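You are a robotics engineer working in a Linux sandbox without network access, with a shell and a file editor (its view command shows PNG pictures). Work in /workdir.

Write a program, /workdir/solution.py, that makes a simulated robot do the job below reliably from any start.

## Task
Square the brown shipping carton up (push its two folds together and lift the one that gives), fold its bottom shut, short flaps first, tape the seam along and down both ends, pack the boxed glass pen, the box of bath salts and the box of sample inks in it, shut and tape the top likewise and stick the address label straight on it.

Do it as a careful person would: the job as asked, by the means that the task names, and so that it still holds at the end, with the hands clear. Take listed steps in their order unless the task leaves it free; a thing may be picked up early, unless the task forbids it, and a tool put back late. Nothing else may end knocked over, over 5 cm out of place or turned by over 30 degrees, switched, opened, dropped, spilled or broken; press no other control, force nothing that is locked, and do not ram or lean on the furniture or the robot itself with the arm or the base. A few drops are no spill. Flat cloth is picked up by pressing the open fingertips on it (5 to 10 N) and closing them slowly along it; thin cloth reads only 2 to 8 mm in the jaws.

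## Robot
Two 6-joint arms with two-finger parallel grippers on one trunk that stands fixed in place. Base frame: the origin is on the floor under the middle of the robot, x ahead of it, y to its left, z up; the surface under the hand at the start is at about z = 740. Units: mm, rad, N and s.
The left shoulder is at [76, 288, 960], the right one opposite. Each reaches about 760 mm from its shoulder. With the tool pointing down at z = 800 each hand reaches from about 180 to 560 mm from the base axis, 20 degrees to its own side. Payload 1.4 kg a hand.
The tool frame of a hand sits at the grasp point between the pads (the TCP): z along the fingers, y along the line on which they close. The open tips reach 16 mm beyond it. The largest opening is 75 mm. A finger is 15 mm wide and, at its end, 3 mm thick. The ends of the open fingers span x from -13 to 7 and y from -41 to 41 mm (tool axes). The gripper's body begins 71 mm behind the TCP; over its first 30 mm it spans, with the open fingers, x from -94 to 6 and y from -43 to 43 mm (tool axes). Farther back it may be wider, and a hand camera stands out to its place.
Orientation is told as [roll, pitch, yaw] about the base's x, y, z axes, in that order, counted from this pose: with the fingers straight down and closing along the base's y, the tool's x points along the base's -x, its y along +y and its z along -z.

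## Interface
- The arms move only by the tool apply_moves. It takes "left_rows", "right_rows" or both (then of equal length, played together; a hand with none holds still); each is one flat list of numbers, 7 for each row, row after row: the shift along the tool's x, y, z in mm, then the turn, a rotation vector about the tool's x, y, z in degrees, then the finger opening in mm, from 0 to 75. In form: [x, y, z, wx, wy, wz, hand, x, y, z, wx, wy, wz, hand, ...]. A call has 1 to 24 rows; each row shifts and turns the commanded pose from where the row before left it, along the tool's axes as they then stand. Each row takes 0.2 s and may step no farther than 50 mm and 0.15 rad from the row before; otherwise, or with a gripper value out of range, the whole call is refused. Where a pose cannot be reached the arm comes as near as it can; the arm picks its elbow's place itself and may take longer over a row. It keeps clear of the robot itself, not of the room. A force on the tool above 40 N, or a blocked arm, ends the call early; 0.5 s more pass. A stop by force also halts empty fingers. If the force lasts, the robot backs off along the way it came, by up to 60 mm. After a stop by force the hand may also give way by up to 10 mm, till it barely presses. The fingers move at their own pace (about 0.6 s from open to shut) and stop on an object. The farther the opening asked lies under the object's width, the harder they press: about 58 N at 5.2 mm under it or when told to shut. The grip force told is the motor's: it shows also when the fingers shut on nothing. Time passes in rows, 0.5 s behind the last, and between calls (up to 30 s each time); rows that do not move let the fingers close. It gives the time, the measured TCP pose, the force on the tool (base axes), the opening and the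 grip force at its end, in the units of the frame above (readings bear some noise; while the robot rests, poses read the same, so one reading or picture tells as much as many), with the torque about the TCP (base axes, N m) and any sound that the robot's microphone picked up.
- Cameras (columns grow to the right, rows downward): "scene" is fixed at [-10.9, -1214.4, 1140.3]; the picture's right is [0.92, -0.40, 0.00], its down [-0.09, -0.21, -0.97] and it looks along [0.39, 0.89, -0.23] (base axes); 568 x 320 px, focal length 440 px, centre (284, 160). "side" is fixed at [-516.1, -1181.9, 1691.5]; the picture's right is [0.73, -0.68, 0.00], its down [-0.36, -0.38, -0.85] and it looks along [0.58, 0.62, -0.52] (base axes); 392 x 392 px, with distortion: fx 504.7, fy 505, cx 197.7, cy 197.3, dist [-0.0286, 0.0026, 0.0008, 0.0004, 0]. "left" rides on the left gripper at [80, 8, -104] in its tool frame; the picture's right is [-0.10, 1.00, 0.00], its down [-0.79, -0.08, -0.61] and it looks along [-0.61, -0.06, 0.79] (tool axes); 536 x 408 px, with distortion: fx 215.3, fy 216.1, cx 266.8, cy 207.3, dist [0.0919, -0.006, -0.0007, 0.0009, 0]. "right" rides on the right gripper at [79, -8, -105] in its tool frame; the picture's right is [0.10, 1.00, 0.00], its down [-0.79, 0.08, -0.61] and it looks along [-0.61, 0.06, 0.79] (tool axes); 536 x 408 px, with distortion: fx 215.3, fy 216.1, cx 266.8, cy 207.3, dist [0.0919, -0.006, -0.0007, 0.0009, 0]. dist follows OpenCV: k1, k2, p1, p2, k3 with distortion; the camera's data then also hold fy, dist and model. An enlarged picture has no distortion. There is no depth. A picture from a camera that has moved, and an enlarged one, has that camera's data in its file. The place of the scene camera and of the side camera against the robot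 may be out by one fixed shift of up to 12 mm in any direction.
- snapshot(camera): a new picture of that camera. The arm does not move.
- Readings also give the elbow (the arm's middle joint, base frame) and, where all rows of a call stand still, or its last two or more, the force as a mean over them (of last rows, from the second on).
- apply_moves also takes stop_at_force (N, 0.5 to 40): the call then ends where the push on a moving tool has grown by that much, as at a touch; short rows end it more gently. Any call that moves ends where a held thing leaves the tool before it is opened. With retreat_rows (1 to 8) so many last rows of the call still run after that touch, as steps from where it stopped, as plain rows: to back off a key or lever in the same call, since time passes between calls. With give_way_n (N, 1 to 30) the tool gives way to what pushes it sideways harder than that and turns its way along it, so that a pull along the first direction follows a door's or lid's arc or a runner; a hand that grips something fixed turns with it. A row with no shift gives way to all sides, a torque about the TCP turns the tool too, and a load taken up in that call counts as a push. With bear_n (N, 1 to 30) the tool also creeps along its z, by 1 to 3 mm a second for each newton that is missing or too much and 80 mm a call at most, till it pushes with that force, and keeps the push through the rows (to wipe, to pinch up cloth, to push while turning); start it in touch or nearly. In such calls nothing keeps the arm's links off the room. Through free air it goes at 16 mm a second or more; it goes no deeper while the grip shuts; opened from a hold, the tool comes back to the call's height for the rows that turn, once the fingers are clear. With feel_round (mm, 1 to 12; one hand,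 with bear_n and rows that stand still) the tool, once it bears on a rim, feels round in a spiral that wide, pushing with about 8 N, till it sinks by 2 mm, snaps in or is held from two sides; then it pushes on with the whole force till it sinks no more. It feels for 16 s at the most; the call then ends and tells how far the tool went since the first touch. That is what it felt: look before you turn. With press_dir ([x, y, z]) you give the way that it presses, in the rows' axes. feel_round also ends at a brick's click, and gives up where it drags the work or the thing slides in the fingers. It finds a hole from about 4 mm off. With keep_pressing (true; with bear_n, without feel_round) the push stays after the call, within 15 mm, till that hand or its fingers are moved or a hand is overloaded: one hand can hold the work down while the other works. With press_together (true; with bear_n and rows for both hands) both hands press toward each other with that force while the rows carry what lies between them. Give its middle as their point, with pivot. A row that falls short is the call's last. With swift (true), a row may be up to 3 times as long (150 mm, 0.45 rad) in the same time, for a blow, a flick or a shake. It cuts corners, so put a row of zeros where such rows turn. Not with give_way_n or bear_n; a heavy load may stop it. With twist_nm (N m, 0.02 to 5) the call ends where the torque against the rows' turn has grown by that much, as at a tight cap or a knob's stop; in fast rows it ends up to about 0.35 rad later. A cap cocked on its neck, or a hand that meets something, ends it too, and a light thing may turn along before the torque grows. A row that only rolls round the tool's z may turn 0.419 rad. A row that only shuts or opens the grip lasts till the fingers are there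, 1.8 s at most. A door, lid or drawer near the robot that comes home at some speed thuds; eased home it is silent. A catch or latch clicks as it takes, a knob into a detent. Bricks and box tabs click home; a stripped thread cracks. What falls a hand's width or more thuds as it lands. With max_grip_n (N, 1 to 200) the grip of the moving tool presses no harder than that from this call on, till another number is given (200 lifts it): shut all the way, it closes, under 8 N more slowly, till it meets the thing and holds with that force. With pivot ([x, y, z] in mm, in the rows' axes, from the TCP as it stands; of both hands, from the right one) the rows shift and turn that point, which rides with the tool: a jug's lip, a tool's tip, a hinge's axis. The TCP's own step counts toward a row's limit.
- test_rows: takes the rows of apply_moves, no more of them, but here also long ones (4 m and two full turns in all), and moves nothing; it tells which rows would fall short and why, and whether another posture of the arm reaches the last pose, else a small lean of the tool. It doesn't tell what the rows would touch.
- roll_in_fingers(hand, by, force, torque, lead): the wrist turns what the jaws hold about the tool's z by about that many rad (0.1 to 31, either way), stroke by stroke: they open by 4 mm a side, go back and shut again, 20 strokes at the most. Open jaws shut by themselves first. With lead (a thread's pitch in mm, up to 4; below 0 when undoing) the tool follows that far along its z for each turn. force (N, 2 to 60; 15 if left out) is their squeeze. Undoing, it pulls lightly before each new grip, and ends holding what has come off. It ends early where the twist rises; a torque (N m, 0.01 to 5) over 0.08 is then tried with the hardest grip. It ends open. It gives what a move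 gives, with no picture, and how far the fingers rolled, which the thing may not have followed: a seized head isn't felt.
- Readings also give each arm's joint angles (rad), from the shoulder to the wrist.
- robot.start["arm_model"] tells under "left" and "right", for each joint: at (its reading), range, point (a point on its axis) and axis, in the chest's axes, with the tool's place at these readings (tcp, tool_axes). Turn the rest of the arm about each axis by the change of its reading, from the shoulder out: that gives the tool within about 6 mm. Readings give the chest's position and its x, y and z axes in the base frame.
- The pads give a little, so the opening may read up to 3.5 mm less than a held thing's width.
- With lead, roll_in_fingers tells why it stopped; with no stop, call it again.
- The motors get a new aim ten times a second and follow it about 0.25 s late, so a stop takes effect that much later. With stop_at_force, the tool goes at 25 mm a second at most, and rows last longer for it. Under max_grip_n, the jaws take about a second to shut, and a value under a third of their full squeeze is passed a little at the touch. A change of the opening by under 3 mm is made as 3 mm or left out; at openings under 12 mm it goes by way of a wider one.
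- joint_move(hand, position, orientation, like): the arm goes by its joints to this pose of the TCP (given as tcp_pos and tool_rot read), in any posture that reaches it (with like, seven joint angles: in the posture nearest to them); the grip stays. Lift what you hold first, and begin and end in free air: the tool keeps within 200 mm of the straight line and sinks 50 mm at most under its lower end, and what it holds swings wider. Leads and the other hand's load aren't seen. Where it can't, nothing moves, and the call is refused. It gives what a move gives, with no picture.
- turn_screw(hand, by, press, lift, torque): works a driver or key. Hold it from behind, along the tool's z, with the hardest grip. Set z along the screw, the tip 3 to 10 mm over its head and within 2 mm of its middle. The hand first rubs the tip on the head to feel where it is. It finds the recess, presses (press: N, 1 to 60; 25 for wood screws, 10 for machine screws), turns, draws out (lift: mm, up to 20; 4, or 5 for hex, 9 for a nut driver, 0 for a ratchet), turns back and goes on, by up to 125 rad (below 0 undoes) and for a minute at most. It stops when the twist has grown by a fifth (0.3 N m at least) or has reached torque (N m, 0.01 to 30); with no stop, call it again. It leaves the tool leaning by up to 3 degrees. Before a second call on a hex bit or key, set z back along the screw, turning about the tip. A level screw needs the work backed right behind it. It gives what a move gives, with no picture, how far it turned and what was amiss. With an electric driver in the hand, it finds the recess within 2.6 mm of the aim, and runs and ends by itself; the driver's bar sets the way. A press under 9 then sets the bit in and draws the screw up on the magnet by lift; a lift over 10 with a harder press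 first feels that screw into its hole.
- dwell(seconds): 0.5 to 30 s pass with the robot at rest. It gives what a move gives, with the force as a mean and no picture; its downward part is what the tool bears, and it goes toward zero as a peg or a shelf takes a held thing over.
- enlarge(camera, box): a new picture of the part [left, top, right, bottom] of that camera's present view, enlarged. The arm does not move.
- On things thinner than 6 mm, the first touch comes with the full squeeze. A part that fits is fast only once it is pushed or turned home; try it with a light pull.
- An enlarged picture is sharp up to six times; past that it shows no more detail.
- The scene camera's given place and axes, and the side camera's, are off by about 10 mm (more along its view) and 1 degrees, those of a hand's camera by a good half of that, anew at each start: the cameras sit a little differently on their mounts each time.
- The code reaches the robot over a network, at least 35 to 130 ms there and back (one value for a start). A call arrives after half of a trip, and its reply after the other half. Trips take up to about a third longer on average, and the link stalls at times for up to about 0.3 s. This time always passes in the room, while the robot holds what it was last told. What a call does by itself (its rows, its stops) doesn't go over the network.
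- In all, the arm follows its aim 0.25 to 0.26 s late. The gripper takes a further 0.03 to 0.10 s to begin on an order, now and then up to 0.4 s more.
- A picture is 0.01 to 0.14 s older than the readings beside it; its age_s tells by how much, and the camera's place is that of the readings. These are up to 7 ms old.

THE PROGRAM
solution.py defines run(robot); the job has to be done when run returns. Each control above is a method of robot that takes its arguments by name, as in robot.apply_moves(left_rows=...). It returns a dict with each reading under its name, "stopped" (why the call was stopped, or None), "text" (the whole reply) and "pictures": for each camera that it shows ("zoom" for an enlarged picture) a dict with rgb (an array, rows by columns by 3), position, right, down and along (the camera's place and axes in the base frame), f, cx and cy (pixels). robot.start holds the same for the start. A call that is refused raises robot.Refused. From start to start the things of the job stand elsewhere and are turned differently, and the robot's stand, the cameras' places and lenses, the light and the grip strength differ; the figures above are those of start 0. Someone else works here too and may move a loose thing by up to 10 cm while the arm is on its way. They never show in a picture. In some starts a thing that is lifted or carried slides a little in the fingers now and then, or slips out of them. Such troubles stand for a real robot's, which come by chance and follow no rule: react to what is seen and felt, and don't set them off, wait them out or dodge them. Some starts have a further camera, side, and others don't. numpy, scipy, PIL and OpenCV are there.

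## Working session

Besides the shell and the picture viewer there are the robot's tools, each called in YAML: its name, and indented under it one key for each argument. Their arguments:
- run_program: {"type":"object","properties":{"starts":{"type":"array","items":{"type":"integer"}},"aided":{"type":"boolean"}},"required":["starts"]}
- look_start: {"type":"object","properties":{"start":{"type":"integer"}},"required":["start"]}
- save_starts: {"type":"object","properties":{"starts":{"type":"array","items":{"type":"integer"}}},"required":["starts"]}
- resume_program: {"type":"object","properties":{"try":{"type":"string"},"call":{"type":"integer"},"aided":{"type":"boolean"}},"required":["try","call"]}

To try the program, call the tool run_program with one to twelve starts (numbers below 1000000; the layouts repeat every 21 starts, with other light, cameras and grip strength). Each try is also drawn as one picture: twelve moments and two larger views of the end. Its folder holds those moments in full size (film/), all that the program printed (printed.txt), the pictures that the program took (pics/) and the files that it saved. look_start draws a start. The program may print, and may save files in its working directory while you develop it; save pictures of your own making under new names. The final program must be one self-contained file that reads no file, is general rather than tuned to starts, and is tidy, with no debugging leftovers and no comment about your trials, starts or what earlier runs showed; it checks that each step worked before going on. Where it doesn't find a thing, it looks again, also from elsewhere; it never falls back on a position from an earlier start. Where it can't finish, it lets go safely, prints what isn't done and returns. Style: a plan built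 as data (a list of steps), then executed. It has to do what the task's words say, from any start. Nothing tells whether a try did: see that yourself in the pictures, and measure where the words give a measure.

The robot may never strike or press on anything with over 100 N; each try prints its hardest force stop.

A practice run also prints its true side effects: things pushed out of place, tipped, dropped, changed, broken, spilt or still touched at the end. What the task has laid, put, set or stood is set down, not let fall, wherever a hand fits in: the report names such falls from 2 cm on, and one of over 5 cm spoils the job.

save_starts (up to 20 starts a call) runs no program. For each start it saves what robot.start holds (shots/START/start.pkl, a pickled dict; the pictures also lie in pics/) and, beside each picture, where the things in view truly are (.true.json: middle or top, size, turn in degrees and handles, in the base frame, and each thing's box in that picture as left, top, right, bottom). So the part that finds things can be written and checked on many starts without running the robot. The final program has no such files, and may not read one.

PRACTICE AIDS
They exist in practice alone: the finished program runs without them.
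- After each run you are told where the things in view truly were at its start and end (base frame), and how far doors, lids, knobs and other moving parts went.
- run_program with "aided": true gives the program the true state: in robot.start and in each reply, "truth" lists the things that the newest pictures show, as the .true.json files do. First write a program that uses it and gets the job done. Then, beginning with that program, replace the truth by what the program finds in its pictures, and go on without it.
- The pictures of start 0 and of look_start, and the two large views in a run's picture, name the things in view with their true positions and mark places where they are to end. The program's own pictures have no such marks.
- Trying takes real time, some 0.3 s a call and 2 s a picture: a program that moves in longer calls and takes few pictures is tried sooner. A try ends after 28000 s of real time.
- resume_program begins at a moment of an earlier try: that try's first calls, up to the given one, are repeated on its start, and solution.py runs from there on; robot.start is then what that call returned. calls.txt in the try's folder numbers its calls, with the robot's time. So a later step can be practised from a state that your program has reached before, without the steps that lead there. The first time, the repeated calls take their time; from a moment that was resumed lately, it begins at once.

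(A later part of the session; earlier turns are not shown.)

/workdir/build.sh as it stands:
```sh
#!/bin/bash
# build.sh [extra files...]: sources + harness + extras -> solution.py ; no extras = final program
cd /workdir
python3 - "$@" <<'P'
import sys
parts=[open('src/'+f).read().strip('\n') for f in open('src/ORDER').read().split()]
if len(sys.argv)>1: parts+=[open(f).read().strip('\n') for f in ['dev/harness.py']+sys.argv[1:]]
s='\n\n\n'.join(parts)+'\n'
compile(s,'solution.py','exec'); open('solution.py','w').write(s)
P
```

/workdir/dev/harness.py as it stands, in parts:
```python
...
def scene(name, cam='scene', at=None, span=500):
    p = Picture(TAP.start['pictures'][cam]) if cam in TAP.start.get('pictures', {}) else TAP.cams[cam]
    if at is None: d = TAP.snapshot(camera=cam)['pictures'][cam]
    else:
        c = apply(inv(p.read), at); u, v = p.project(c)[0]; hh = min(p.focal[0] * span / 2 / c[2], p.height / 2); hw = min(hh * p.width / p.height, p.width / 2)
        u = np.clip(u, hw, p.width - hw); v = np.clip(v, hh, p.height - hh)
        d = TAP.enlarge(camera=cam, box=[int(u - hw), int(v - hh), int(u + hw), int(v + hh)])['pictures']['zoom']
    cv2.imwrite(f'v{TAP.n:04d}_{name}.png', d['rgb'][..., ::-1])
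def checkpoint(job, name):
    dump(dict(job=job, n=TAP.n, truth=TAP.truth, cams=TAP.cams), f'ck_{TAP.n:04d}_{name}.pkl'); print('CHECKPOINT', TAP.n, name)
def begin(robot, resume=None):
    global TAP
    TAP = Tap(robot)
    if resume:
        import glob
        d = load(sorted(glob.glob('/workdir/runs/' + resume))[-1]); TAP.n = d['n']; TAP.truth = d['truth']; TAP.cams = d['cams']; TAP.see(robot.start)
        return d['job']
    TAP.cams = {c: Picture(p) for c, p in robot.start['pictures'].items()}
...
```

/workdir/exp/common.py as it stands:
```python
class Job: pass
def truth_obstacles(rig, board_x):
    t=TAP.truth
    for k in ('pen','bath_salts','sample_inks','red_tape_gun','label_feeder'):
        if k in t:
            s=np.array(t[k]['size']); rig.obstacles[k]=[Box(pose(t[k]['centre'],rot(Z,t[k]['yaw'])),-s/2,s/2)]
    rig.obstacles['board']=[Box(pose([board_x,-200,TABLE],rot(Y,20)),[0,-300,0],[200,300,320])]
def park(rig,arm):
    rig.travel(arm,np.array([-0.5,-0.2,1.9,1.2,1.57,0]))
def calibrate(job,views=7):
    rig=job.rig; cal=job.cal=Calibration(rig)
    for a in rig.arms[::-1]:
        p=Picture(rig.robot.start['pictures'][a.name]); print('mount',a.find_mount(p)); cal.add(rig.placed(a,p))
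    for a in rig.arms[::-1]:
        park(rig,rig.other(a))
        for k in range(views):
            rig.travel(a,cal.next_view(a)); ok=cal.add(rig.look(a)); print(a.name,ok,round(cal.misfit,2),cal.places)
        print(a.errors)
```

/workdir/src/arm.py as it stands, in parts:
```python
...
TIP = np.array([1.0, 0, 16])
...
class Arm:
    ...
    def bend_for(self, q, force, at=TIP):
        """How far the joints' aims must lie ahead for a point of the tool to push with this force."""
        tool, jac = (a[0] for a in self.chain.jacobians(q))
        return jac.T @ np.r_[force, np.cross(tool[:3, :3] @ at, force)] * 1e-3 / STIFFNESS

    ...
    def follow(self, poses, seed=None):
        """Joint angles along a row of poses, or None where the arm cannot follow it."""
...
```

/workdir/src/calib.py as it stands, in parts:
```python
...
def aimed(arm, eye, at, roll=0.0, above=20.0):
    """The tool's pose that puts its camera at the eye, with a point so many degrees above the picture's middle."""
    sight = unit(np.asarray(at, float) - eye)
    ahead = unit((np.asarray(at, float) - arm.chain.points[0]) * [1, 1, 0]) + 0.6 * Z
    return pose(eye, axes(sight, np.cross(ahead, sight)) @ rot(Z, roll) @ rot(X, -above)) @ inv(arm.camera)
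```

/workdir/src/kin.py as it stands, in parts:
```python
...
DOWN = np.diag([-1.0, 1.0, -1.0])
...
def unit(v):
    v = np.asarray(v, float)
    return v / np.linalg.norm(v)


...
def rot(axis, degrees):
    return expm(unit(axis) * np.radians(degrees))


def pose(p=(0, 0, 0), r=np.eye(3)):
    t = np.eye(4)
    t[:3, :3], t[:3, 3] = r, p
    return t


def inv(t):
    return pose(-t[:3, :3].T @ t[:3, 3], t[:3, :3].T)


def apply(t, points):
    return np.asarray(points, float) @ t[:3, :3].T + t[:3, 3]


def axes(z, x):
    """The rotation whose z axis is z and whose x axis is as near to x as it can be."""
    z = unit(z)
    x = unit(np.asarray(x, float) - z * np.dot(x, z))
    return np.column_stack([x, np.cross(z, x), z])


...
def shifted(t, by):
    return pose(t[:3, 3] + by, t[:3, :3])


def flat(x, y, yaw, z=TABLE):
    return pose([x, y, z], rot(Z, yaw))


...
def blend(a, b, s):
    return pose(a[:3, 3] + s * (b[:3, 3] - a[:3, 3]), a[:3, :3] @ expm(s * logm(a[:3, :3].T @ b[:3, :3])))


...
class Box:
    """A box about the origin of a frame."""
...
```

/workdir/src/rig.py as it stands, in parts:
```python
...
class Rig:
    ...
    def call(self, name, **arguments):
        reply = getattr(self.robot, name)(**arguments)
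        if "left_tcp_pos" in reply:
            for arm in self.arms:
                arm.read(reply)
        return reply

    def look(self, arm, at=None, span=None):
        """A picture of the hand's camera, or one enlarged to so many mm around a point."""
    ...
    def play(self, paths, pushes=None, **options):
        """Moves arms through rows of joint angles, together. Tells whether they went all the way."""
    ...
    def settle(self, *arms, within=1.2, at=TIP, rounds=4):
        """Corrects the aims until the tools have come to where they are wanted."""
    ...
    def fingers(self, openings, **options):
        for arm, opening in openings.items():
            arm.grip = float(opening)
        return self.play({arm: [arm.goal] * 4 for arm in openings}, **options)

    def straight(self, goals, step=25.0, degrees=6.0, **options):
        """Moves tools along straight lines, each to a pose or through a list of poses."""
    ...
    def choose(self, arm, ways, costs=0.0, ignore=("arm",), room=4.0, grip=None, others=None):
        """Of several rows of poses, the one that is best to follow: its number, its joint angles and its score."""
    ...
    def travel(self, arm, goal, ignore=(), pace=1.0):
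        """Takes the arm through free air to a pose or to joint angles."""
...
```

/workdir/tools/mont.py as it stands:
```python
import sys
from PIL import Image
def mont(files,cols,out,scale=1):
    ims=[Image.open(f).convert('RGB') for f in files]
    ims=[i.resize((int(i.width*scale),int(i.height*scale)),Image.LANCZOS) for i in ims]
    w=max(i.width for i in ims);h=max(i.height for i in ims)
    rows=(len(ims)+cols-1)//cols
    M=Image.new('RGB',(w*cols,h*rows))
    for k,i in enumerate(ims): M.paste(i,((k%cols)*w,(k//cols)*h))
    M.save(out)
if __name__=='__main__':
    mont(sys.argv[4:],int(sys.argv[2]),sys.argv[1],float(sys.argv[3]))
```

View /tmp/m.png

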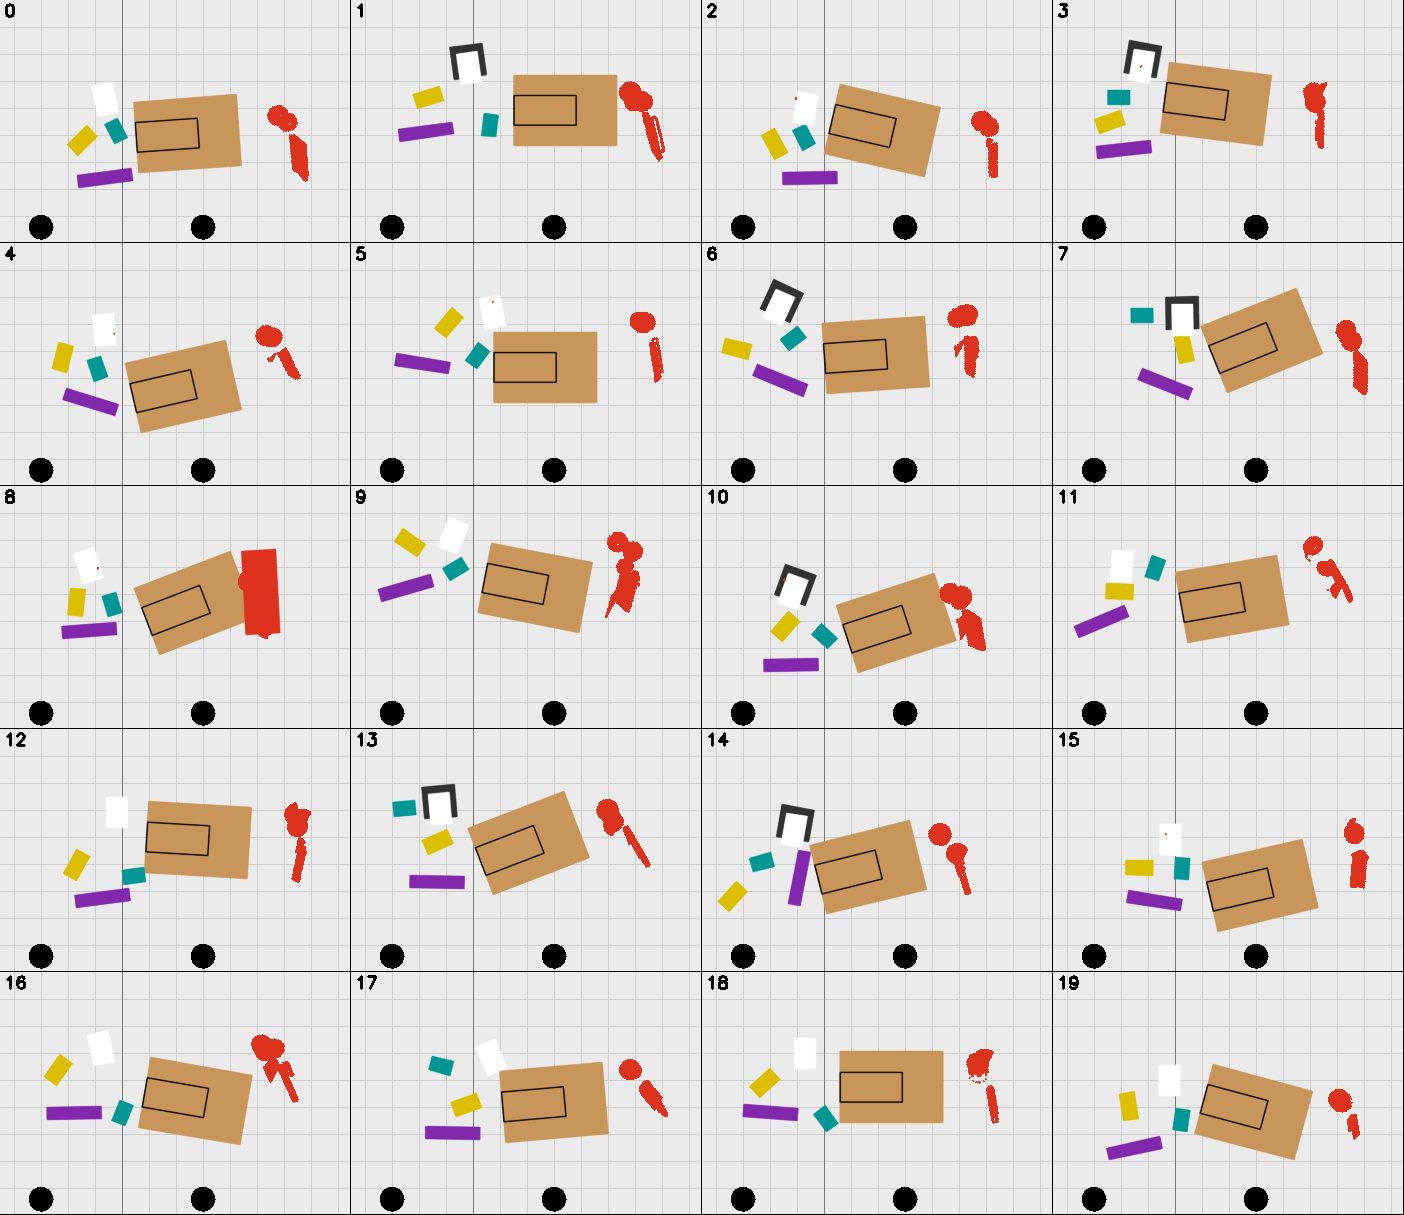

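```bash
cd /workdir; cat >> exp/common.py <<'EOF'
def tframe(job,k):
    t=TAP.truth[k]; return job.G@pose(t['centre'],rot(Z,t['yaw']))
def t_obstacles(job):
    for k in ('pen','bath_salts','sample_inks','red_tape_gun','label_feeder'):
        if k in TAP.truth:
            s=np.array(TAP.truth[k]['size']); job.rig.obstacles[k]=[Box(tframe(job,k),-s/2,s/2)]
def move_good(job,k,to):
    rig=job.rig; L=rig.left; F=tframe(job,k); s=np.array(TAP.truth[k]['size']); to=flat(*to,z=F[2,3])
    gs=[pose([0,0,s[2]/2-8],rot(Z,a)@rot(Y,t)@DOWN) for a in (0,180) for t in (0,-20,20,-35,35)]
    up=lambda T,h=90: shifted(T,Z*h)
    del rig.obstacles[k]
    ways=[[up(F@g),F@g,up(F@g),up(blend(F,to,.5)@g),up(to@g),to@g] for g in gs]
    i,q,sc=rig.choose(L,ways,np.array([0,2,2,4,4]*2),ignore=('arm','table'),room=-2); print(k,i,sc); w=ways[i]
    rig.fingers({L:75}); rig.travel(L,q[0]); rig.settle(L); rig.straight({L:w[1]}); rig.settle(L)
    rig.fingers({L:0},max_grip_n=15); rig.fingers({L:0}); print('width',L.width)
    rig.straight({L:w[2:]}); rig.settle(L); rig.fingers({L:75},max_grip_n=200); rig.straight({L:w[4]})
    rig.obstacles[k]=[Box(to,-s/2,s/2)]
def wall():
    t=TAP.truth; return [t[k]['now'] for k in ('c_right_wall','c_left_wall')],t['c']['centre'],t['c']['yaw'],t['c']['tilt']
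EOF
cat > exp/e4.py <<'EOF'
def run(robot):
    job=begin(robot,'005*/ck_0037*'); rig=job.rig; L,R=rig.arms
    job.G=job.C@inv(flat(353,-154,-77)); print(job.G)
    TAP.truth['red_tape_gun']=dict(centre=[532,-566,769],yaw=26,size=[307,125,58],n=0)
    TAP.truth.setdefault('label_feeder',dict(centre=[607,67,777],yaw=-85,size=[120,118,75],n=0))
    t_obstacles(job)
    move_good(job,'bath_salts',(500,380,0)); move_good(job,'sample_inks',(400,330,-150)); move_good(job,'pen',(290,330,80))
    park(rig,L); checkpoint(job,'clear')
EOF
./build.sh exp/common.py exp/e4.py
```

```text
(no output)
```

resume_program:
  try: "005_start4"
  call: 37
  aided: true

```text
start 4: the program ran to its end; ended at 174 s after 53 calls; force stops 0; side effects: none; picture: runs/009_start4/film.png
truly, at the start (base frame, mm): brown shipping carton middle [353.0, -154.0, 742.0], turned -77.0 degrees; boxed glass pen middle [313.0, 116.0, 756.0], turned 73.0 degrees; brown shipping carton inside top [305.0, -165.0, 818.0], turned -77.0 degrees; box of bath salts middle [478.0, 219.0, 760.0], turned -14.0 degrees; box of sample inks middle [436.0, 91.0, 762.0], turned -161.0 degrees; address label middle [581.0, 65.0, 815.0], turned -85.0 degrees; brown shipping carton left wall middle [344.0, -115.0, 748.0], turned to 2.0 degrees (shut 90.0, open 0.0); brown shipping carton front bottom flap middle [262.0, -175.0, 742.0], turned to 0.0 degrees (shut 90.0, open 0.0); brown shipping carton back wall middle [386.0, -301.0, 751.0], turned to 178.0 degrees (shut 90.0, open 0.0); brown shipping carton left bottom flap middle [257.0, -135.0, 748.0], turned to 0.0 degrees (shut 90.0, open 0.0); brown shipping carton back bottom flap middle [295.0, -321.0, 751.0], turned to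 0.0 degrees (shut 90.0, open 0.0); brown shipping carton front top flap middle [445.0, -134.0, 742.0], turned to 0.0 degrees (shut 90.0, open 0.0); brown shipping carton left top flap middle [432.0, -95.0, 748.0], turned to 0.0 degrees (shut 90.0, open 0.0); brown shipping carton right wall middle [395.0, -340.0, 744.0], turned to 2.0 degrees (shut 90.0, open 0.0); brown shipping carton back top flap middle [478.0, -280.0, 751.0], turned to 0.0 degrees (shut 90.0, open 0.0); brown shipping carton right bottom flap middle [307.0, -359.0, 744.0], turned to -0.0 degrees (shut 90.0, open 0.0)
truly, at the end (base frame, mm): brown shipping carton middle [353.0, -154.0, 742.0], turned -77.0 degrees; boxed glass pen middle [296.0, 322.0, 756.0], turned 80.0 degrees; brown shipping carton inside top [305.0, -165.0, 818.0], turned -77.0 degrees; box of bath salts middle [503.0, 368.0, 760.0], turned -1.0 degrees; box of sample inks middle [410.0, 321.0, 762.0], turned -151.0 degrees; address label middle [581.0, 65.0, 815.0], turned -85.0 degrees; brown shipping carton right bottom flap middle [307.0, -359.0, 744.0], turned to -0.0 degrees (shut 90.0, open 0.0); brown shipping carton back bottom flap middle [295.0, -321.0, 751.0], turned to 0.0 degrees (shut 90.0, open 0.0); brown shipping carton right wall middle [395.0, -340.0, 744.0], turned to 2.0 degrees (shut 90.0, open 0.0); brown shipping carton back wall middle [386.0, -301.0, 751.0], turned to 178.0 degrees (shut 90.0, open 0.0); brown shipping carton front bottom flap middle [262.0, -175.0, 742.0], turned to 0.0 degrees (shut 90.0, open 0.0); brown shipping carton right top flap middle [483.0, -320.0, 744.0], turned to -0.0 degrees (shut 90.0, open 0.0); brown shipping carton back top flap middle [478.0, -280.0, 751.0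], turned to 0.0 degrees (shut 90.0, open 0.0); brown shipping carton left bottom flap middle [257.0, -135.0, 748.0], turned to 0.0 degrees (shut 90.0, open 0.0); red tape gun middle [532.0, -566.0, 769.0], turned 26.0 degrees; brown shipping carton left wall middle [344.0, -115.0, 748.0], turned to 2.0 degrees (shut 90.0, open 0.0)
truly, parts that move: brown shipping carton left wall turns from 90 (shut) to 0 (open) degrees: 2 at the start, 2 to 2 on the way, 2 at the end; brown shipping carton front bottom flap turns from 90 (shut) to 0 (open) degrees: 0 at the start, 0 to 0 on the way, 0 at the end; brown shipping carton back wall turns from 90 (shut) to 0 (open) degrees: 178 at the start, 178 to 178 on the way, 178 at the end; brown shipping carton left bottom flap turns from 90 (shut) to 0 (open) degrees: 0 at the start, 0 to 0 on the way, 0 at the end; brown shipping carton back bottom flap turns from 90 (shut) to 0 (open) degrees: 0 at the start, 0 to 0 on the way, 0 at the end; brown shipping carton front top flap turns from 90 (shut) to 0 (open) degrees: 0 at the start, 0 to 0 on the way, 0 at the end; brown shipping carton left top flap turns from 90 (shut) to 0 (open) degrees: 0 at the start, 0 to 0 on the way, 0 at the end; brown shipping carton right wall turns from 90 (shut) to 0 (open) degrees: 2 at the start, 2 to 2 on the way, 2 at the end
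[[ 1.  -0.   0.  -0.7]
 [ 0.   1.   0.   1.5]
 [ 0.   0.   1.   0. ]
 [ 0.   0.   0.   1. ]]
bath_salts 1 18.0
width 54.3
sample_inks 6 18.0
width 51.3
pen 5 16.098812392145724
width 42.9
CHECKPOINT 90 clear
```

```bash
cd /workdir
cat > exp/e3.py <<'EOF'
def run(robot):
    job=begin(robot,'009*/ck_0090*'); square(job)
def square(job):
    rig=job.rig; L,R=rig.arms; C=job.C; ex,ey=C[:3,0],C[:3,1]
    rig.fingers({L:0,R:0})
    def hand(p,tilt,pitch): # tip at p (carton frame); leaning by tilt toward +x of the carton
        r=rot(ex,pitch)@axes(-Z*np.cos(np.radians(tilt))+ex*np.sin(np.radians(tilt)),-ey); return pose(apply(C,p)-r@TIP,r)
    hl=lambda p: hand(p,28,0); hr=lambda p: hand(p,-2,0)
    def loc(a): return apply(inv(C),apply(a.tool,TIP))
    def push(fl,fr,n=4):
        P={a:np.linspace(a.push,a.bend_for(a.goal,f),n+1)[1:] for a,f in ((L,fl),(R,fr))}
        rig.play({a:[a.goal]*n for a in (L,R)},P)
    def say(tag): print(tag,'L',loc(L),C[:3,:3].T@L.force,'R',loc(R),C[:3,:3].T@R.force,wall())
    rig.travel(L,hl([-135,0,70])); rig.travel(R,hr([285,0,60])); rig.settle(L,R)
    rig.straight({L:hl([-126,0,2.5]),R:hr([280,0,3])}); rig.settle(L,R,within=0.6); say('at')
    rig.straight({L:hl([-117,0,2]),R:hr([270,0,2])}); say('near')
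    p=rig.look(R,apply(C,[265,0,8]),60); p=rig.look(L,apply(C,[-115,0,4]),60)
    for f in (4,8,12,16,20,24,28,32):
        push(ex*f-Z*2,-ex*f-Z*.5); say(f)
        if wall()[0][0]>8 or loc(R)[0]<240 or loc(L)[0]>-90: break
    scene(f'sq',at=apply(C,[75,0,50])); p=rig.look(R,apply(C,[265,0,8]),60); p=rig.look(L,apply(C,[-115,0,4]),60)
    for z in (6,10,16):
        if wall()[0][0]>8: break
        rig.straight({R:hr([270,0,z])}); say('lift')
    scene(f'lift',at=apply(C,[75,0,50]))
EOF
./build.sh exp/common.py exp/e3.py
```

```text
(no output)
```

resume_program:
  try: "009_start4"
  call: 90
  aided: true

```text
start 4: the program ran to its end; ended at 206 s after 30 calls; force stops 0; side effects: po carton left is still touched; po carton back is still touched; picture: runs/010_start4/film.png
truly, at the start (base frame, mm): brown shipping carton middle [353.0, -154.0, 742.0], turned -77.0 degrees; boxed glass pen middle [313.0, 116.0, 756.0], turned 73.0 degrees; brown shipping carton inside top [305.0, -165.0, 818.0], turned -77.0 degrees; box of bath salts middle [478.0, 219.0, 760.0], turned -14.0 degrees; box of sample inks middle [436.0, 91.0, 762.0], turned -161.0 degrees; address label middle [581.0, 65.0, 815.0], turned -85.0 degrees; brown shipping carton left wall middle [344.0, -115.0, 748.0], turned to 2.0 degrees (shut 90.0, open 0.0); brown shipping carton front bottom flap middle [262.0, -175.0, 742.0], turned to 0.0 degrees (shut 90.0, open 0.0); brown shipping carton back wall middle [386.0, -301.0, 751.0], turned to 178.0 degrees (shut 90.0, open 0.0); brown shipping carton left bottom flap middle [257.0, -135.0, 748.0], turned to 0.0 degrees (shut 90.0, open 0.0); brown shipping carton back bottom flap middle [295.0, -321.0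, 751.0], turned to 0.0 degrees (shut 90.0, open 0.0); brown shipping carton front top flap middle [445.0, -134.0, 742.0], turned to 0.0 degrees (shut 90.0, open 0.0); brown shipping carton left top flap middle [432.0, -95.0, 748.0], turned to 0.0 degrees (shut 90.0, open 0.0); brown shipping carton right wall middle [395.0, -340.0, 744.0], turned to 2.0 degrees (shut 90.0, open 0.0); brown shipping carton back top flap middle [478.0, -280.0, 751.0], turned to 0.0 degrees (shut 90.0, open 0.0); brown shipping carton right bottom flap middle [307.0, -359.0, 744.0], turned to -0.0 degrees (shut 90.0, open 0.0)
truly, at the end (base frame, mm): brown shipping carton middle [352.0, -153.0, 745.0], turned -78.0 degrees; boxed glass pen middle [295.0, 322.0, 756.0], turned 79.0 degrees; brown shipping carton inside top [303.0, -161.0, 822.0], turned -78.0 degrees; box of bath salts middle [502.0, 368.0, 760.0], turned -1.0 degrees; box of sample inks middle [412.0, 321.0, 762.0], turned -151.0 degrees; address label middle [581.0, 65.0, 815.0], turned -85.0 degrees; brown shipping carton right wall middle [392.0, -339.0, 754.0], turned to 2.0 degrees (shut 90.0, open 0.0); brown shipping carton left wall middle [344.0, -113.0, 751.0], turned to 2.0 degrees (shut 90.0, open 0.0); brown shipping carton right top flap middle [480.0, -320.0, 754.0], turned to -0.0 degrees (shut 90.0, open 0.0); brown shipping carton back wall middle [384.0, -299.0, 759.0], turned to 178.0 degrees (shut 90.0, open 0.0); brown shipping carton left top flap middle [432.0, -95.0, 751.0], turned to 0.0 degrees (shut 90.0, open 0.0); brown shipping carton right bottom flap middle [304.0, -357.0, 754.0], turned to -0.0 degrees (shut 90.0, open 0.0); brown shipping carton left bottom flap middle [256.0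, -132.0, 751.0], turned to 0.0 degrees (shut 90.0, open 0.0); brown shipping carton back top flap middle [475.0, -279.0, 759.0], turned to 0.0 degrees (shut 90.0, open 0.0); brown shipping carton back bottom flap middle [292.0, -319.0, 759.0], turned to 0.0 degrees (shut 90.0, open 0.0); brown shipping carton front top flap middle [444.0, -133.0, 745.0], turned to 0.0 degrees (shut 90.0, open 0.0)
truly, parts that move: brown shipping carton left wall turns from 90 (shut) to 0 (open) degrees: 2 at the start, 2 to 2 on the way, 2 at the end; brown shipping carton front bottom flap turns from 90 (shut) to 0 (open) degrees: 0 at the start, 0 to 0 on the way, -0 at the end; brown shipping carton back wall turns from 90 (shut) to 0 (open) degrees: 178 at the start, 178 to 178 on the way, 178 at the end; brown shipping carton left bottom flap turns from 90 (shut) to 0 (open) degrees: 0 at the start, 0 to 0 on the way, 0 at the end; brown shipping carton back bottom flap turns from 90 (shut) to 0 (open) degrees: 0 at the start, 0 to 0 on the way, 0 at the end; brown shipping carton front top flap turns from 90 (shut) to 0 (open) degrees: 0 at the start, 0 to 0 on the way, 0 at the end; brown shipping carton left top flap turns from 90 (shut) to 0 (open) degrees: 0 at the start, 0 to 0 on the way, 0 at the end; brown shipping carton right wall turns from 90 (shut) to 0 (open) degrees: 2 at the start, 2 to 2 on the way, 2 at the end
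at L [-125.5   -0.8    2.3] [-3.9 -2.5  1.2] R [280.6   2.4   4.3] [ 2.9  4.5 -3.4] ([2.0, 2.0], [353.0, -154.0, 742.0], -77.0, 0)
near L [-116.1    0.1    3. ] [-5.9 -3.   2.6] R [270.5  -0.3   2.8] [ 4.   5.4 -1.7] ([2.0, 2.0], [353.0, -154.0, 742.0], -77.0, 0)
4 L [-114.5    1.     3.2] [-6.2 -0.4  3.9] R [267.4  -1.2   2.9] [ 1.3 -2.   0.6] ([2.0, 2.0], [353.0, -155.0, 742.0], -77.0, 0)
8 L [-113.7    1.2    3.8] [-10.7  -1.4   3.7] R [266.3  -0.4   3.1] [10.1  3.2 -1.2] ([2.0, 2.0], [353.0, -155.0, 742.0], -77.0, 0)
12 L [-112.5    1.     4.7] [-14.   -1.1   2.6] R [264.4  -0.8   2.8] [15.2  5.5 -0.9] ([2.0, 2.0], [353.0, -155.0, 742.0], -77.0, 0)
16 L [-111.7    1.9    5. ] [-12.9   4.1   2.8] R [263.   -0.7   2.9] [14.4 -1.7 -1.7] ([2.0, 2.0], [353.0, -155.0, 742.0], -77.0, 0)
20 L [-110.2    2.6    5.9] [-18.2  -0.2   5.1] R [261.6  -0.2   2.9] [18.  -2.  -0.1] ([2.0, 2.0], [353.0, -155.0, 742.0], -77.0, 0)
24 L [-109.6    3.     6.8] [-24.   -0.1   1.8] R [261.   -0.1   3.4] [22.9 -0.2 -0.4] ([2.0, 2.0], [353.0, -155.0, 742.0], -77.0, 0)
28 L [-107.7    3.4    7.7] [-28.7  -0.2   3.9] R [258.3  -1.9   2.2] [27.1  1.  -1.1] ([2.0, 2.0], [353.0, -155.0, 742.0], -77.0, 0)
  >> 113 stopped in row 4 (left hand): the arm was blocked (hand on something outside); the commanded pose is now the measured one ['stops so far: 1', 'stopped in row 4 (left hand): the arm was blocked (hand on something outside); the commanded pose is now the measured one']
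32 L [-124.3   -2.3    1.5] [-1.9 -1.9  0.3] R [269.7   2.2   0.7] [ 0.6 -0.1  0.4] ([2.0, 2.0], [354.0, -156.0, 742.0], -77.0, 0)
  >> 117  ['stops so far: 1']
lift L [-116.8    1.9    4.5] [-1.6 -0.2  1.8] R [265.9  -2.    6.6] [-2.1 -5.8  0.6] ([2.0, 2.0], [352.0, -153.0, 743.0], -78.0, 1)
  >> 118  ['stops so far: 1']
lift L [-116.8    1.9    4.5] [-1.4 -1.2  1. ] R [265.3  -1.6  10.1] [-0.4 -1.7 -2.2] ([2.0, 2.0], [352.0, -153.0, 744.0], -78.0, 1)
  >> 119  ['stops so far: 1']
lift L [-116.8    1.9    4.5] [-0.6 -0.2  1.7] R [264.7  -2.6  13.4] [ 0.4 -0.2 -2.3] ([2.0, 2.0], [352.0, -153.0, 745.0], -78.0, 2)
```

```bash
cd /workdir; ls runs/010_start4/pics | tail -12; python3 tools/mont.py /tmp/m.png 2 1.2 $(ls runs/010_start4/pics/*zoom.png | tail -6)
```

```text
131_zoom.json
131_zoom.png
132_zoom.json
132_zoom.png
142_zoom.json
142_zoom.png
143_zoom.json
143_zoom.png
144_zoom.json
144_zoom.png
148_zoom.json
148_zoom.png
```

View /tmp/m.png

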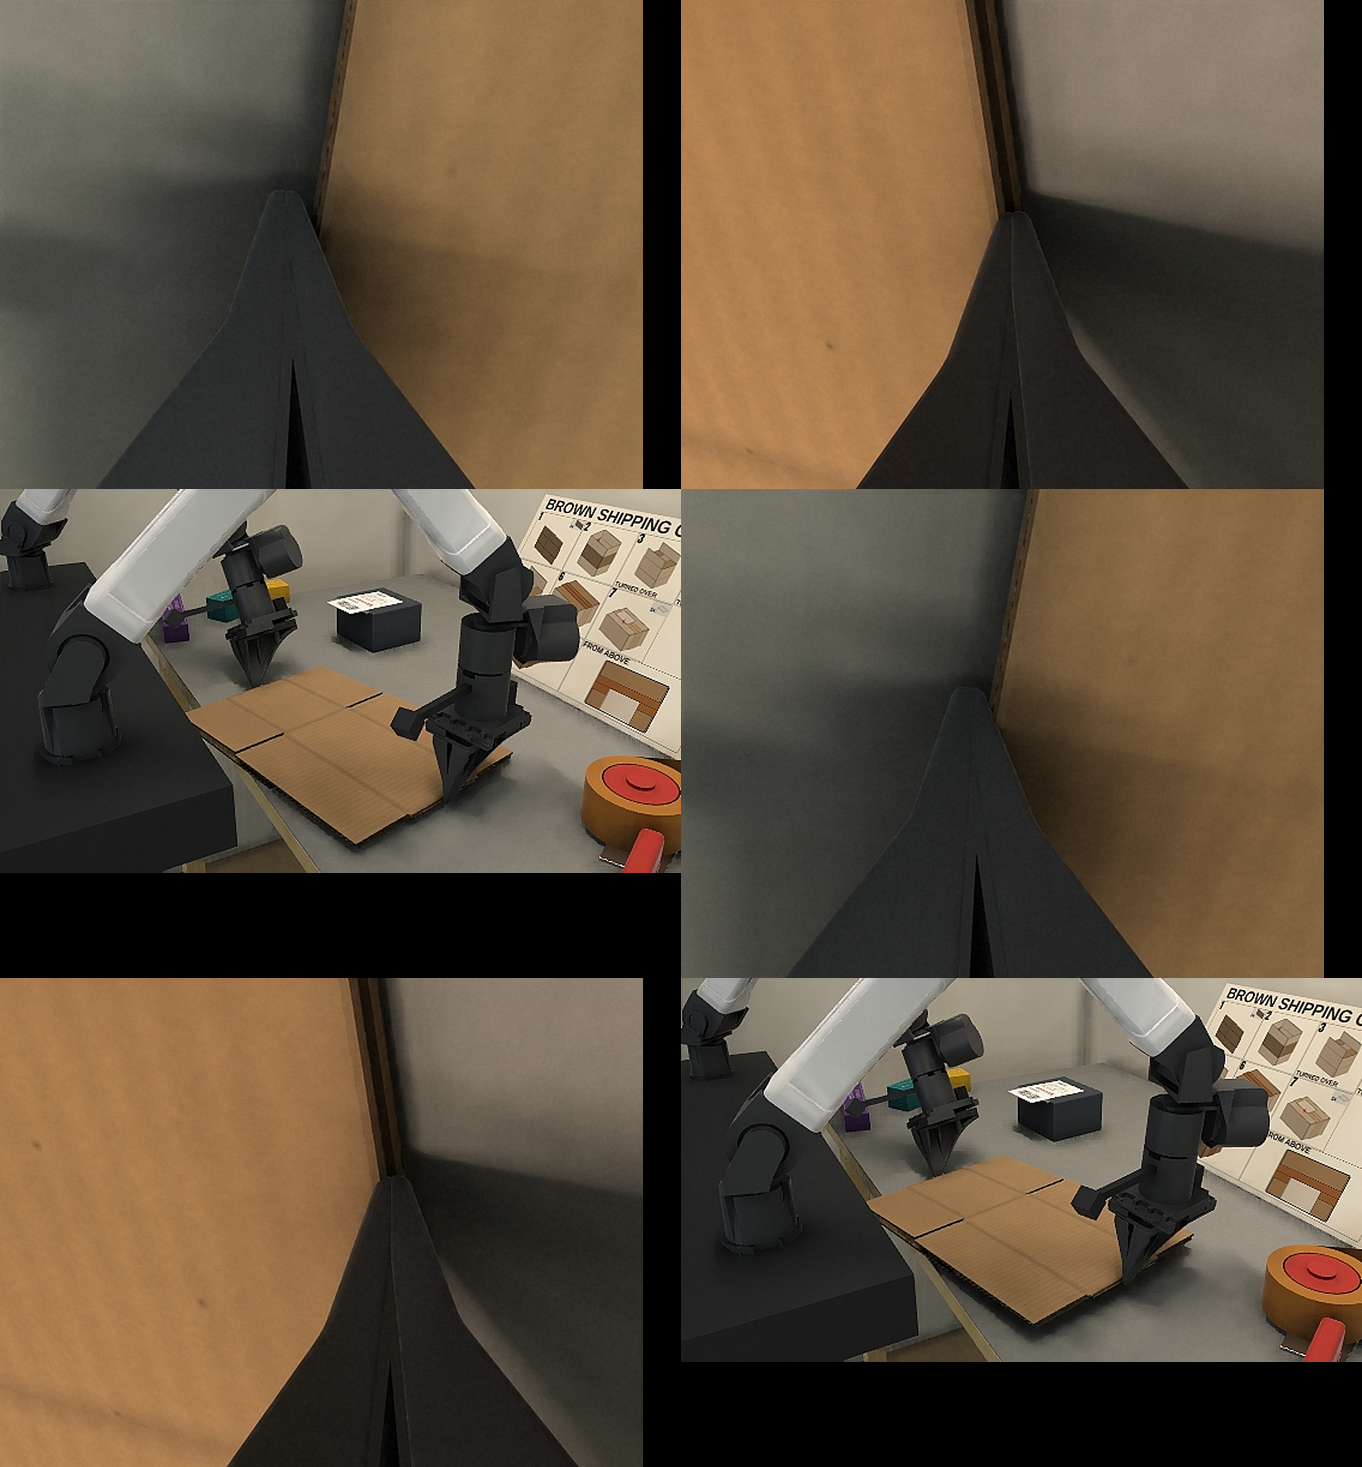

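```bash
cd /workdir; cat > exp/e3.py <<'EOF'
def run(robot):
    job=begin(robot,'009*/ck_0090*'); square(job)
def square(job):
    rig=job.rig; L,R=rig.arms; C=job.C; ex,ey=C[:3,0],C[:3,1]
    rig.fingers({L:0,R:0})
    def hand(p,tilt,pitch): # tip at p (carton frame); leaning by tilt toward +x of the carton
        r=rot(ex,pitch)@axes(-Z*np.cos(np.radians(tilt))+ex*np.sin(np.radians(tilt)),-ey); return pose(apply(C,p)-r@TIP,r)
    def loc(a): return apply(inv(C),apply(a.tool,TIP))
    def push(fl,fr,n=4):
        P={a:np.linspace(a.push,a.bend_for(a.goal,f),n+1)[1:] for a,f in ((L,fl),(R,fr))}
        rig.play({a:[a.goal]*n for a in (L,R)},P)
    def say(tag): print(tag,'L',loc(L),'R',loc(R),C[:3,:3].T@R.force,wall())
    k,q,sc=rig.choose(L,[[aimed(L,apply(C,[-175,y,z]),apply(C,[-115,0,3]),r,ab)] for z in (30,45) for y in (0,-30) for r in (0,) for ab in (30,)],[0,0,3,3],room=0)
    if k is not None: rig.travel(L,q[0]); rig.look(L,apply(C,[-115,0,4]),30); rig.look(L)
    for tl,tr,zr in ((30,-2,2),(45,-14,3),(45,-25,7.5)):
        hl=lambda p: hand(p,tl,0); hr=lambda p: hand(p,tr,-tr/2)
        rig.travel(L,hl([-135,0,50])); rig.travel(R,hr([285,0,50])); rig.settle(L,R)
        rig.straight({L:hl([-124,0,1.5]),R:hr([280,0,zr])}); rig.settle(R,within=0.6); say('at')
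        rig.straight({L:hl([-117,0,1]),R:hr([270,0,zr])}); push(-Z*2,0*Z); say('near')
        for f in (4,10,16,22,26):
            push(ex*f-Z*(2+f*.15),-ex*f-Z*(.5+f*.03)); say(f)
            if wall()[0][0]>8 or loc(R)[0]<240 or loc(L)[0]>-90: break
        rig.look(R,apply(C,[265,0,8]),40); rig.look(L,apply(C,[-115,0,4]),40)
        for z in (5,10):
            if wall()[0][0]>8 or loc(R)[0]<240: break
            rig.straight({R:hr([270,0,zr+z])}); say('lift')
        if wall()[0][0]>8: break
        rig.straight({R:hr([270,0,zr])}); push(0*Z,0*Z); rig.straight({L:hl([-128,0,10]),R:hr([283,0,10])})
EOF
./build.sh exp/common.py exp/e3.py
```

```text
(no output)
```

resume_program:
  try: "009_start4"
  call: 90
  aided: true

```text
start 4: the program ran to its end; ended at 260 s after 77 calls; force stops 0; side effects: none; picture: runs/011_start4/film.png
truly, at the start (base frame, mm): brown shipping carton middle [353.0, -154.0, 742.0], turned -77.0 degrees; boxed glass pen middle [313.0, 116.0, 756.0], turned 73.0 degrees; brown shipping carton inside top [305.0, -165.0, 818.0], turned -77.0 degrees; box of bath salts middle [478.0, 219.0, 760.0], turned -14.0 degrees; box of sample inks middle [436.0, 91.0, 762.0], turned -161.0 degrees; address label middle [581.0, 65.0, 815.0], turned -85.0 degrees; brown shipping carton left wall middle [344.0, -115.0, 748.0], turned to 2.0 degrees (shut 90.0, open 0.0); brown shipping carton front bottom flap middle [262.0, -175.0, 742.0], turned to 0.0 degrees (shut 90.0, open 0.0); brown shipping carton back wall middle [386.0, -301.0, 751.0], turned to 178.0 degrees (shut 90.0, open 0.0); brown shipping carton left bottom flap middle [257.0, -135.0, 748.0], turned to 0.0 degrees (shut 90.0, open 0.0);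 brown shipping carton back bottom flap middle [295.0, -321.0, 751.0], turned to 0.0 degrees (shut 90.0, open 0.0); brown shipping carton front top flap middle [445.0, -134.0, 742.0], turned to 0.0 degrees (shut 90.0, open 0.0); brown shipping carton left top flap middle [432.0, -95.0, 748.0], turned to 0.0 degrees (shut 90.0, open 0.0); brown shipping carton right wall middle [395.0, -340.0, 744.0], turned to 2.0 degrees (shut 90.0, open 0.0); brown shipping carton back top flap middle [478.0, -280.0, 751.0], turned to 0.0 degrees (shut 90.0, open 0.0); brown shipping carton right bottom flap middle [307.0, -359.0, 744.0], turned to -0.0 degrees (shut 90.0, open 0.0)
truly, at the end (base frame, mm): brown shipping carton middle [355.0, -151.0, 742.0], turned -77.0 degrees; boxed glass pen middle [295.0, 322.0, 756.0], turned 79.0 degrees; brown shipping carton inside top [307.0, -162.0, 818.0], turned -77.0 degrees; box of bath salts middle [502.0, 368.0, 760.0], turned -1.0 degrees; box of sample inks middle [412.0, 321.0, 762.0], turned -151.0 degrees; address label middle [581.0, 65.0, 815.0], turned -85.0 degrees; brown shipping carton left wall middle [346.0, -112.0, 748.0], turned to 2.0 degrees (shut 90.0, open 0.0); brown shipping carton right wall middle [397.0, -337.0, 744.0], turned to 2.0 degrees (shut 90.0, open 0.0); brown shipping carton left bottom flap middle [259.0, -132.0, 748.0], turned to 0.0 degrees (shut 90.0, open 0.0); brown shipping carton right bottom flap middle [309.0, -357.0, 744.0], turned to -0.0 degrees (shut 90.0, open 0.0); brown shipping carton left top flap middle [434.0, -93.0, 748.0], turned to 0.0 degrees (shut 90.0, open 0.0); brown shipping carton back wall middle [388.0, -298.0, 751.0], turned to 178.0 degrees (shut 90.0, open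 0.0); brown shipping carton front bottom flap middle [264.0, -172.0, 742.0], turned to 0.0 degrees (shut 90.0, open 0.0); brown shipping carton back bottom flap middle [297.0, -318.0, 751.0], turned to 0.0 degrees (shut 90.0, open 0.0); brown shipping carton back top flap middle [480.0, -277.0, 751.0], turned to 0.0 degrees (shut 90.0, open 0.0); brown shipping carton front top flap middle [447.0, -131.0, 742.0], turned to 0.4 degrees (shut 90.0, open 0.0)
truly, parts that move: brown shipping carton left wall turns from 90 (shut) to 0 (open) degrees: 2 at the start, 2 to 5.7 on the way, 2 at the end; brown shipping carton front bottom flap turns from 90 (shut) to 0 (open) degrees: 0 at the start, 0 to 0 on the way, 0 at the end; brown shipping carton back wall turns from 90 (shut) to 0 (open) degrees: 178 at the start, 174.3 to 178 on the way, 178 at the end; brown shipping carton left bottom flap turns from 90 (shut) to 0 (open) degrees: 0 at the start, 0 to 0 on the way, 0 at the end; brown shipping carton back bottom flap turns from 90 (shut) to 0 (open) degrees: 0 at the start, 0 to 0 on the way, 0 at the end; brown shipping carton front top flap turns from 90 (shut) to 0 (open) degrees: 0 at the start, 0 to 0.4 on the way, 0.4 at the end; brown shipping carton left top flap turns from 90 (shut) to 0 (open) degrees: 0 at the start, 0 to 0 on the way, 0 at the end; brown shipping carton right wall turns from 90 (shut) to 0 (open) degrees: 2 at the start, 2 to 5.7 on the way, 2 at the end
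 4.3] R [258.7   0.    1.3] [22.4  0.5 -1.7] ([2.0, 2.0], [353.0, -152.0, 742.0], -77.0, 0)
26 L [-112.     3.9    4.5] R [256.2  -1.5   0.6] [25.8  1.5 -1.6] ([2.0, 2.0], [353.0, -152.0, 742.0], -77.0, 0)
lift L [-112.     3.9    4.5] R [256.8  -0.3   3.4] [25.4 -0.4 -1.9] ([3.0, 3.0], [353.0, -152.0, 742.0], -77.0, 0)
lift L [-112.     3.9    4.5] R [257.   -0.9   9.6] [24.   0.2 -1.1] ([5.4, 5.4], [352.0, -152.0, 742.0], -77.0, 0)
at L [-124.2   -0.3    2.8] R [279.1  -0.8   3.5] [-3.3 -0.8 -1.1] ([2.0, 2.0], [353.0, -153.0, 742.0], -77.0, 0)
near L [-118.3    2.1    0.7] R [270.1  -2.8   1.3] [ 3.5  3.5 -1.7] ([2.0, 2.0], [353.0, -153.0, 742.0], -77.0, 0)
4 L [-118.     1.7    0.8] R [262.6  -2.9   1.4] [ 5.9  1.7 -0.9] ([2.0, 2.0], [353.0, -152.0, 742.0], -77.0, 0)
10 L [-117.1    2.5    2. ] R [260.6  -2.3   2.4] [10.6  0.9 -1.1] ([2.0, 2.0], [353.0, -152.0, 742.0], -77.0, 0)
16 L [-115.7    2.7    2.8] R [259.3  -2.2   1.9] [16.2  0.4  0. ] ([2.0, 2.0], [353.0, -152.0, 742.0], -77.0, 0)
22 L [-115.     3.3    3.4] R [256.   -2.7   1.6] [21.1 -0.6 -0.2] ([2.0, 2.0], [354.0, -152.0, 742.0], -78.0, 0)
26 L [-113.5    3.9    4.1] R [254.6  -3.8   1.9] [22.8 -2.  -0.2] ([2.0, 2.0], [354.0, -152.0, 742.0], -78.0, 0)
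lift L [-113.5    3.9    4.1] R [255.4  -2.7   6.4] [22.9 -1.1 -1.8] ([2.0, 2.0], [354.0, -152.0, 744.0], -78.0, 1)
lift L [-113.5    3.9    4.1] R [255.   -3.4   8.3] [23.  -0.4 -2.4] ([2.0, 2.0], [354.0, -152.0, 744.0], -78.0, 1)
at L [-126.3   -1.     0.9] R [279.7   0.9   7.7] [ 7.2  5.9 -2.7] ([2.0, 2.0], [355.0, -153.0, 742.0], -77.0, 0)
near L [-119.9    1.4    0.7] R [269.1  -0.7   7.5] [ 2.7  3.4 -2.2] ([2.0, 2.0], [355.0, -153.0, 742.0], -77.0, 0)
4 L [-119.4    1.8    0.9] R [261.8  -0.1   9.4] [ 1.8 -2.7 -0.2] ([2.0, 2.0], [354.0, -150.0, 742.0], -77.0, 0)
10 L [-118.2    1.8    2.1] R [258.8  -0.1   9.8] [ 9.3 -0.  -1.9] ([2.0, 2.0], [354.0, -150.0, 742.0], -78.0, 0)
16 L [-117.3    2.3    3.1] R [257.3   0.4  10.7] [17.4  0.7 -1.6] ([2.3, 2.3], [354.0, -150.0, 742.0], -77.0, 0)
22 L [-116.     3.4    3.6] R [255.6   0.9  11.2] [20.4 -1.5 -1.4] ([2.3, 2.3], [354.0, -150.0, 742.0], -77.0, 0)
26 L [-115.     3.4    3.5] R [253.8   0.5  11.4] [22.9 -3.1  1.3] ([2.5, 2.5], [355.0, -151.0, 742.0], -77.0, 0)
lift L [-114.     4.2    4.7] R [253.9   0.2  15.3] [24.4  0.  -1.8] ([3.9, 3.9], [355.0, -151.0, 742.0], -77.0, 0)
lift L [-114.     4.2    4.7] R [253.1  -0.9  19.2] [20.4 -1.5 -0.8] ([5.7, 5.7], [355.0, -151.0, 742.0], -77.0, 0)
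```

```bash
cd /workdir
cat > exp/e3.py <<'EOF'
def run(robot):
    job=begin(robot,'009*/ck_0090*'); square(job)
def square(job):
    rig=job.rig; L,R=rig.arms; C=job.C; ex,ey=C[:3,0],C[:3,1]
    rig.fingers({L:0,R:0})
    def hand(p,tilt,pitch): # tip at p (carton frame); leaning by tilt toward +x of the carton
        r=rot(ex,pitch)@axes(-Z*np.cos(np.radians(tilt))+ex*np.sin(np.radians(tilt)),-ey); return pose(apply(C,p)-r@TIP,r)
    def loc(a): return apply(inv(C),apply(a.tool,TIP))
    def go(pl,pr,fl,fr,n=4):
        Q={a:a.follow([blend(a.target,p,(k+1)/n) for k in range(n)]) for a,p in ((L,pl),(R,pr))}
        P={a:np.linspace(a.push,a.bend_for(Q[a][-1],f),n+1)[1:] for a,f in ((L,fl),(R,fr))}
        rig.play(Q,P)
    def say(tag): print(tag,'L',loc(L),'R',loc(R),C[:3,:3].T@R.force,wall())
    hl=lambda p,t=45: hand(p,t,0); hr=lambda p,t=0: hand(p,t,0)
    rig.travel(L,hl([-135,0,50])); rig.travel(R,hr([285,0,50])); rig.settle(L,R)
    rig.straight({L:hl([-124,0,1.5]),R:hr([280,0,2])}); rig.settle(R,within=0.6)
    l=hl([-117,0,1]); go(l,hr([270,0,2]),-Z*2,0*Z)
    def corner(th): a=np.radians(th); return np.array([115+150*np.cos(a)+3.5*np.sin(a)+5,0,150*np.sin(a)-3.2])
    for th,f in ((2,12),(2,24),(4,24),(7,20),(12,14),(20,8),(30,5),(45,3),(60,2),(75,1),(90,1)):
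        d=unit(corner(th)-[-115,0,0]); d=C[:3,:3]@d
        go(l,hr(corner(th),-min(th/3,20)),ex*f-Z*(2+f*.15),-d*f); say((th,f))
    scene('sq',at=apply(C,[0,0,70]))
    for th in (80,70,60,50,40): go(l,hr(corner(th),-20),-Z*2,0*Z); say(th)
    for th in (60,80,100,115): go(hl([-117,0,1],55),hr(corner(th),-20),-Z*2,0*Z); say(th)
    scene('over',at=apply(C,[0,0,70]))
    for th in (100,90,80,70,60,50): go(hl([-117,0,1],55),hr(corner(th),-20),-Z*2,0*Z); say(th)
    rig.call('dwell',seconds=10); say('10s'); rig.call('dwell',seconds=30); say('40s')
    checkpoint(job,'sq')
EOF
./build.sh exp/common.py exp/e3.py
```

```text
(no output)
```

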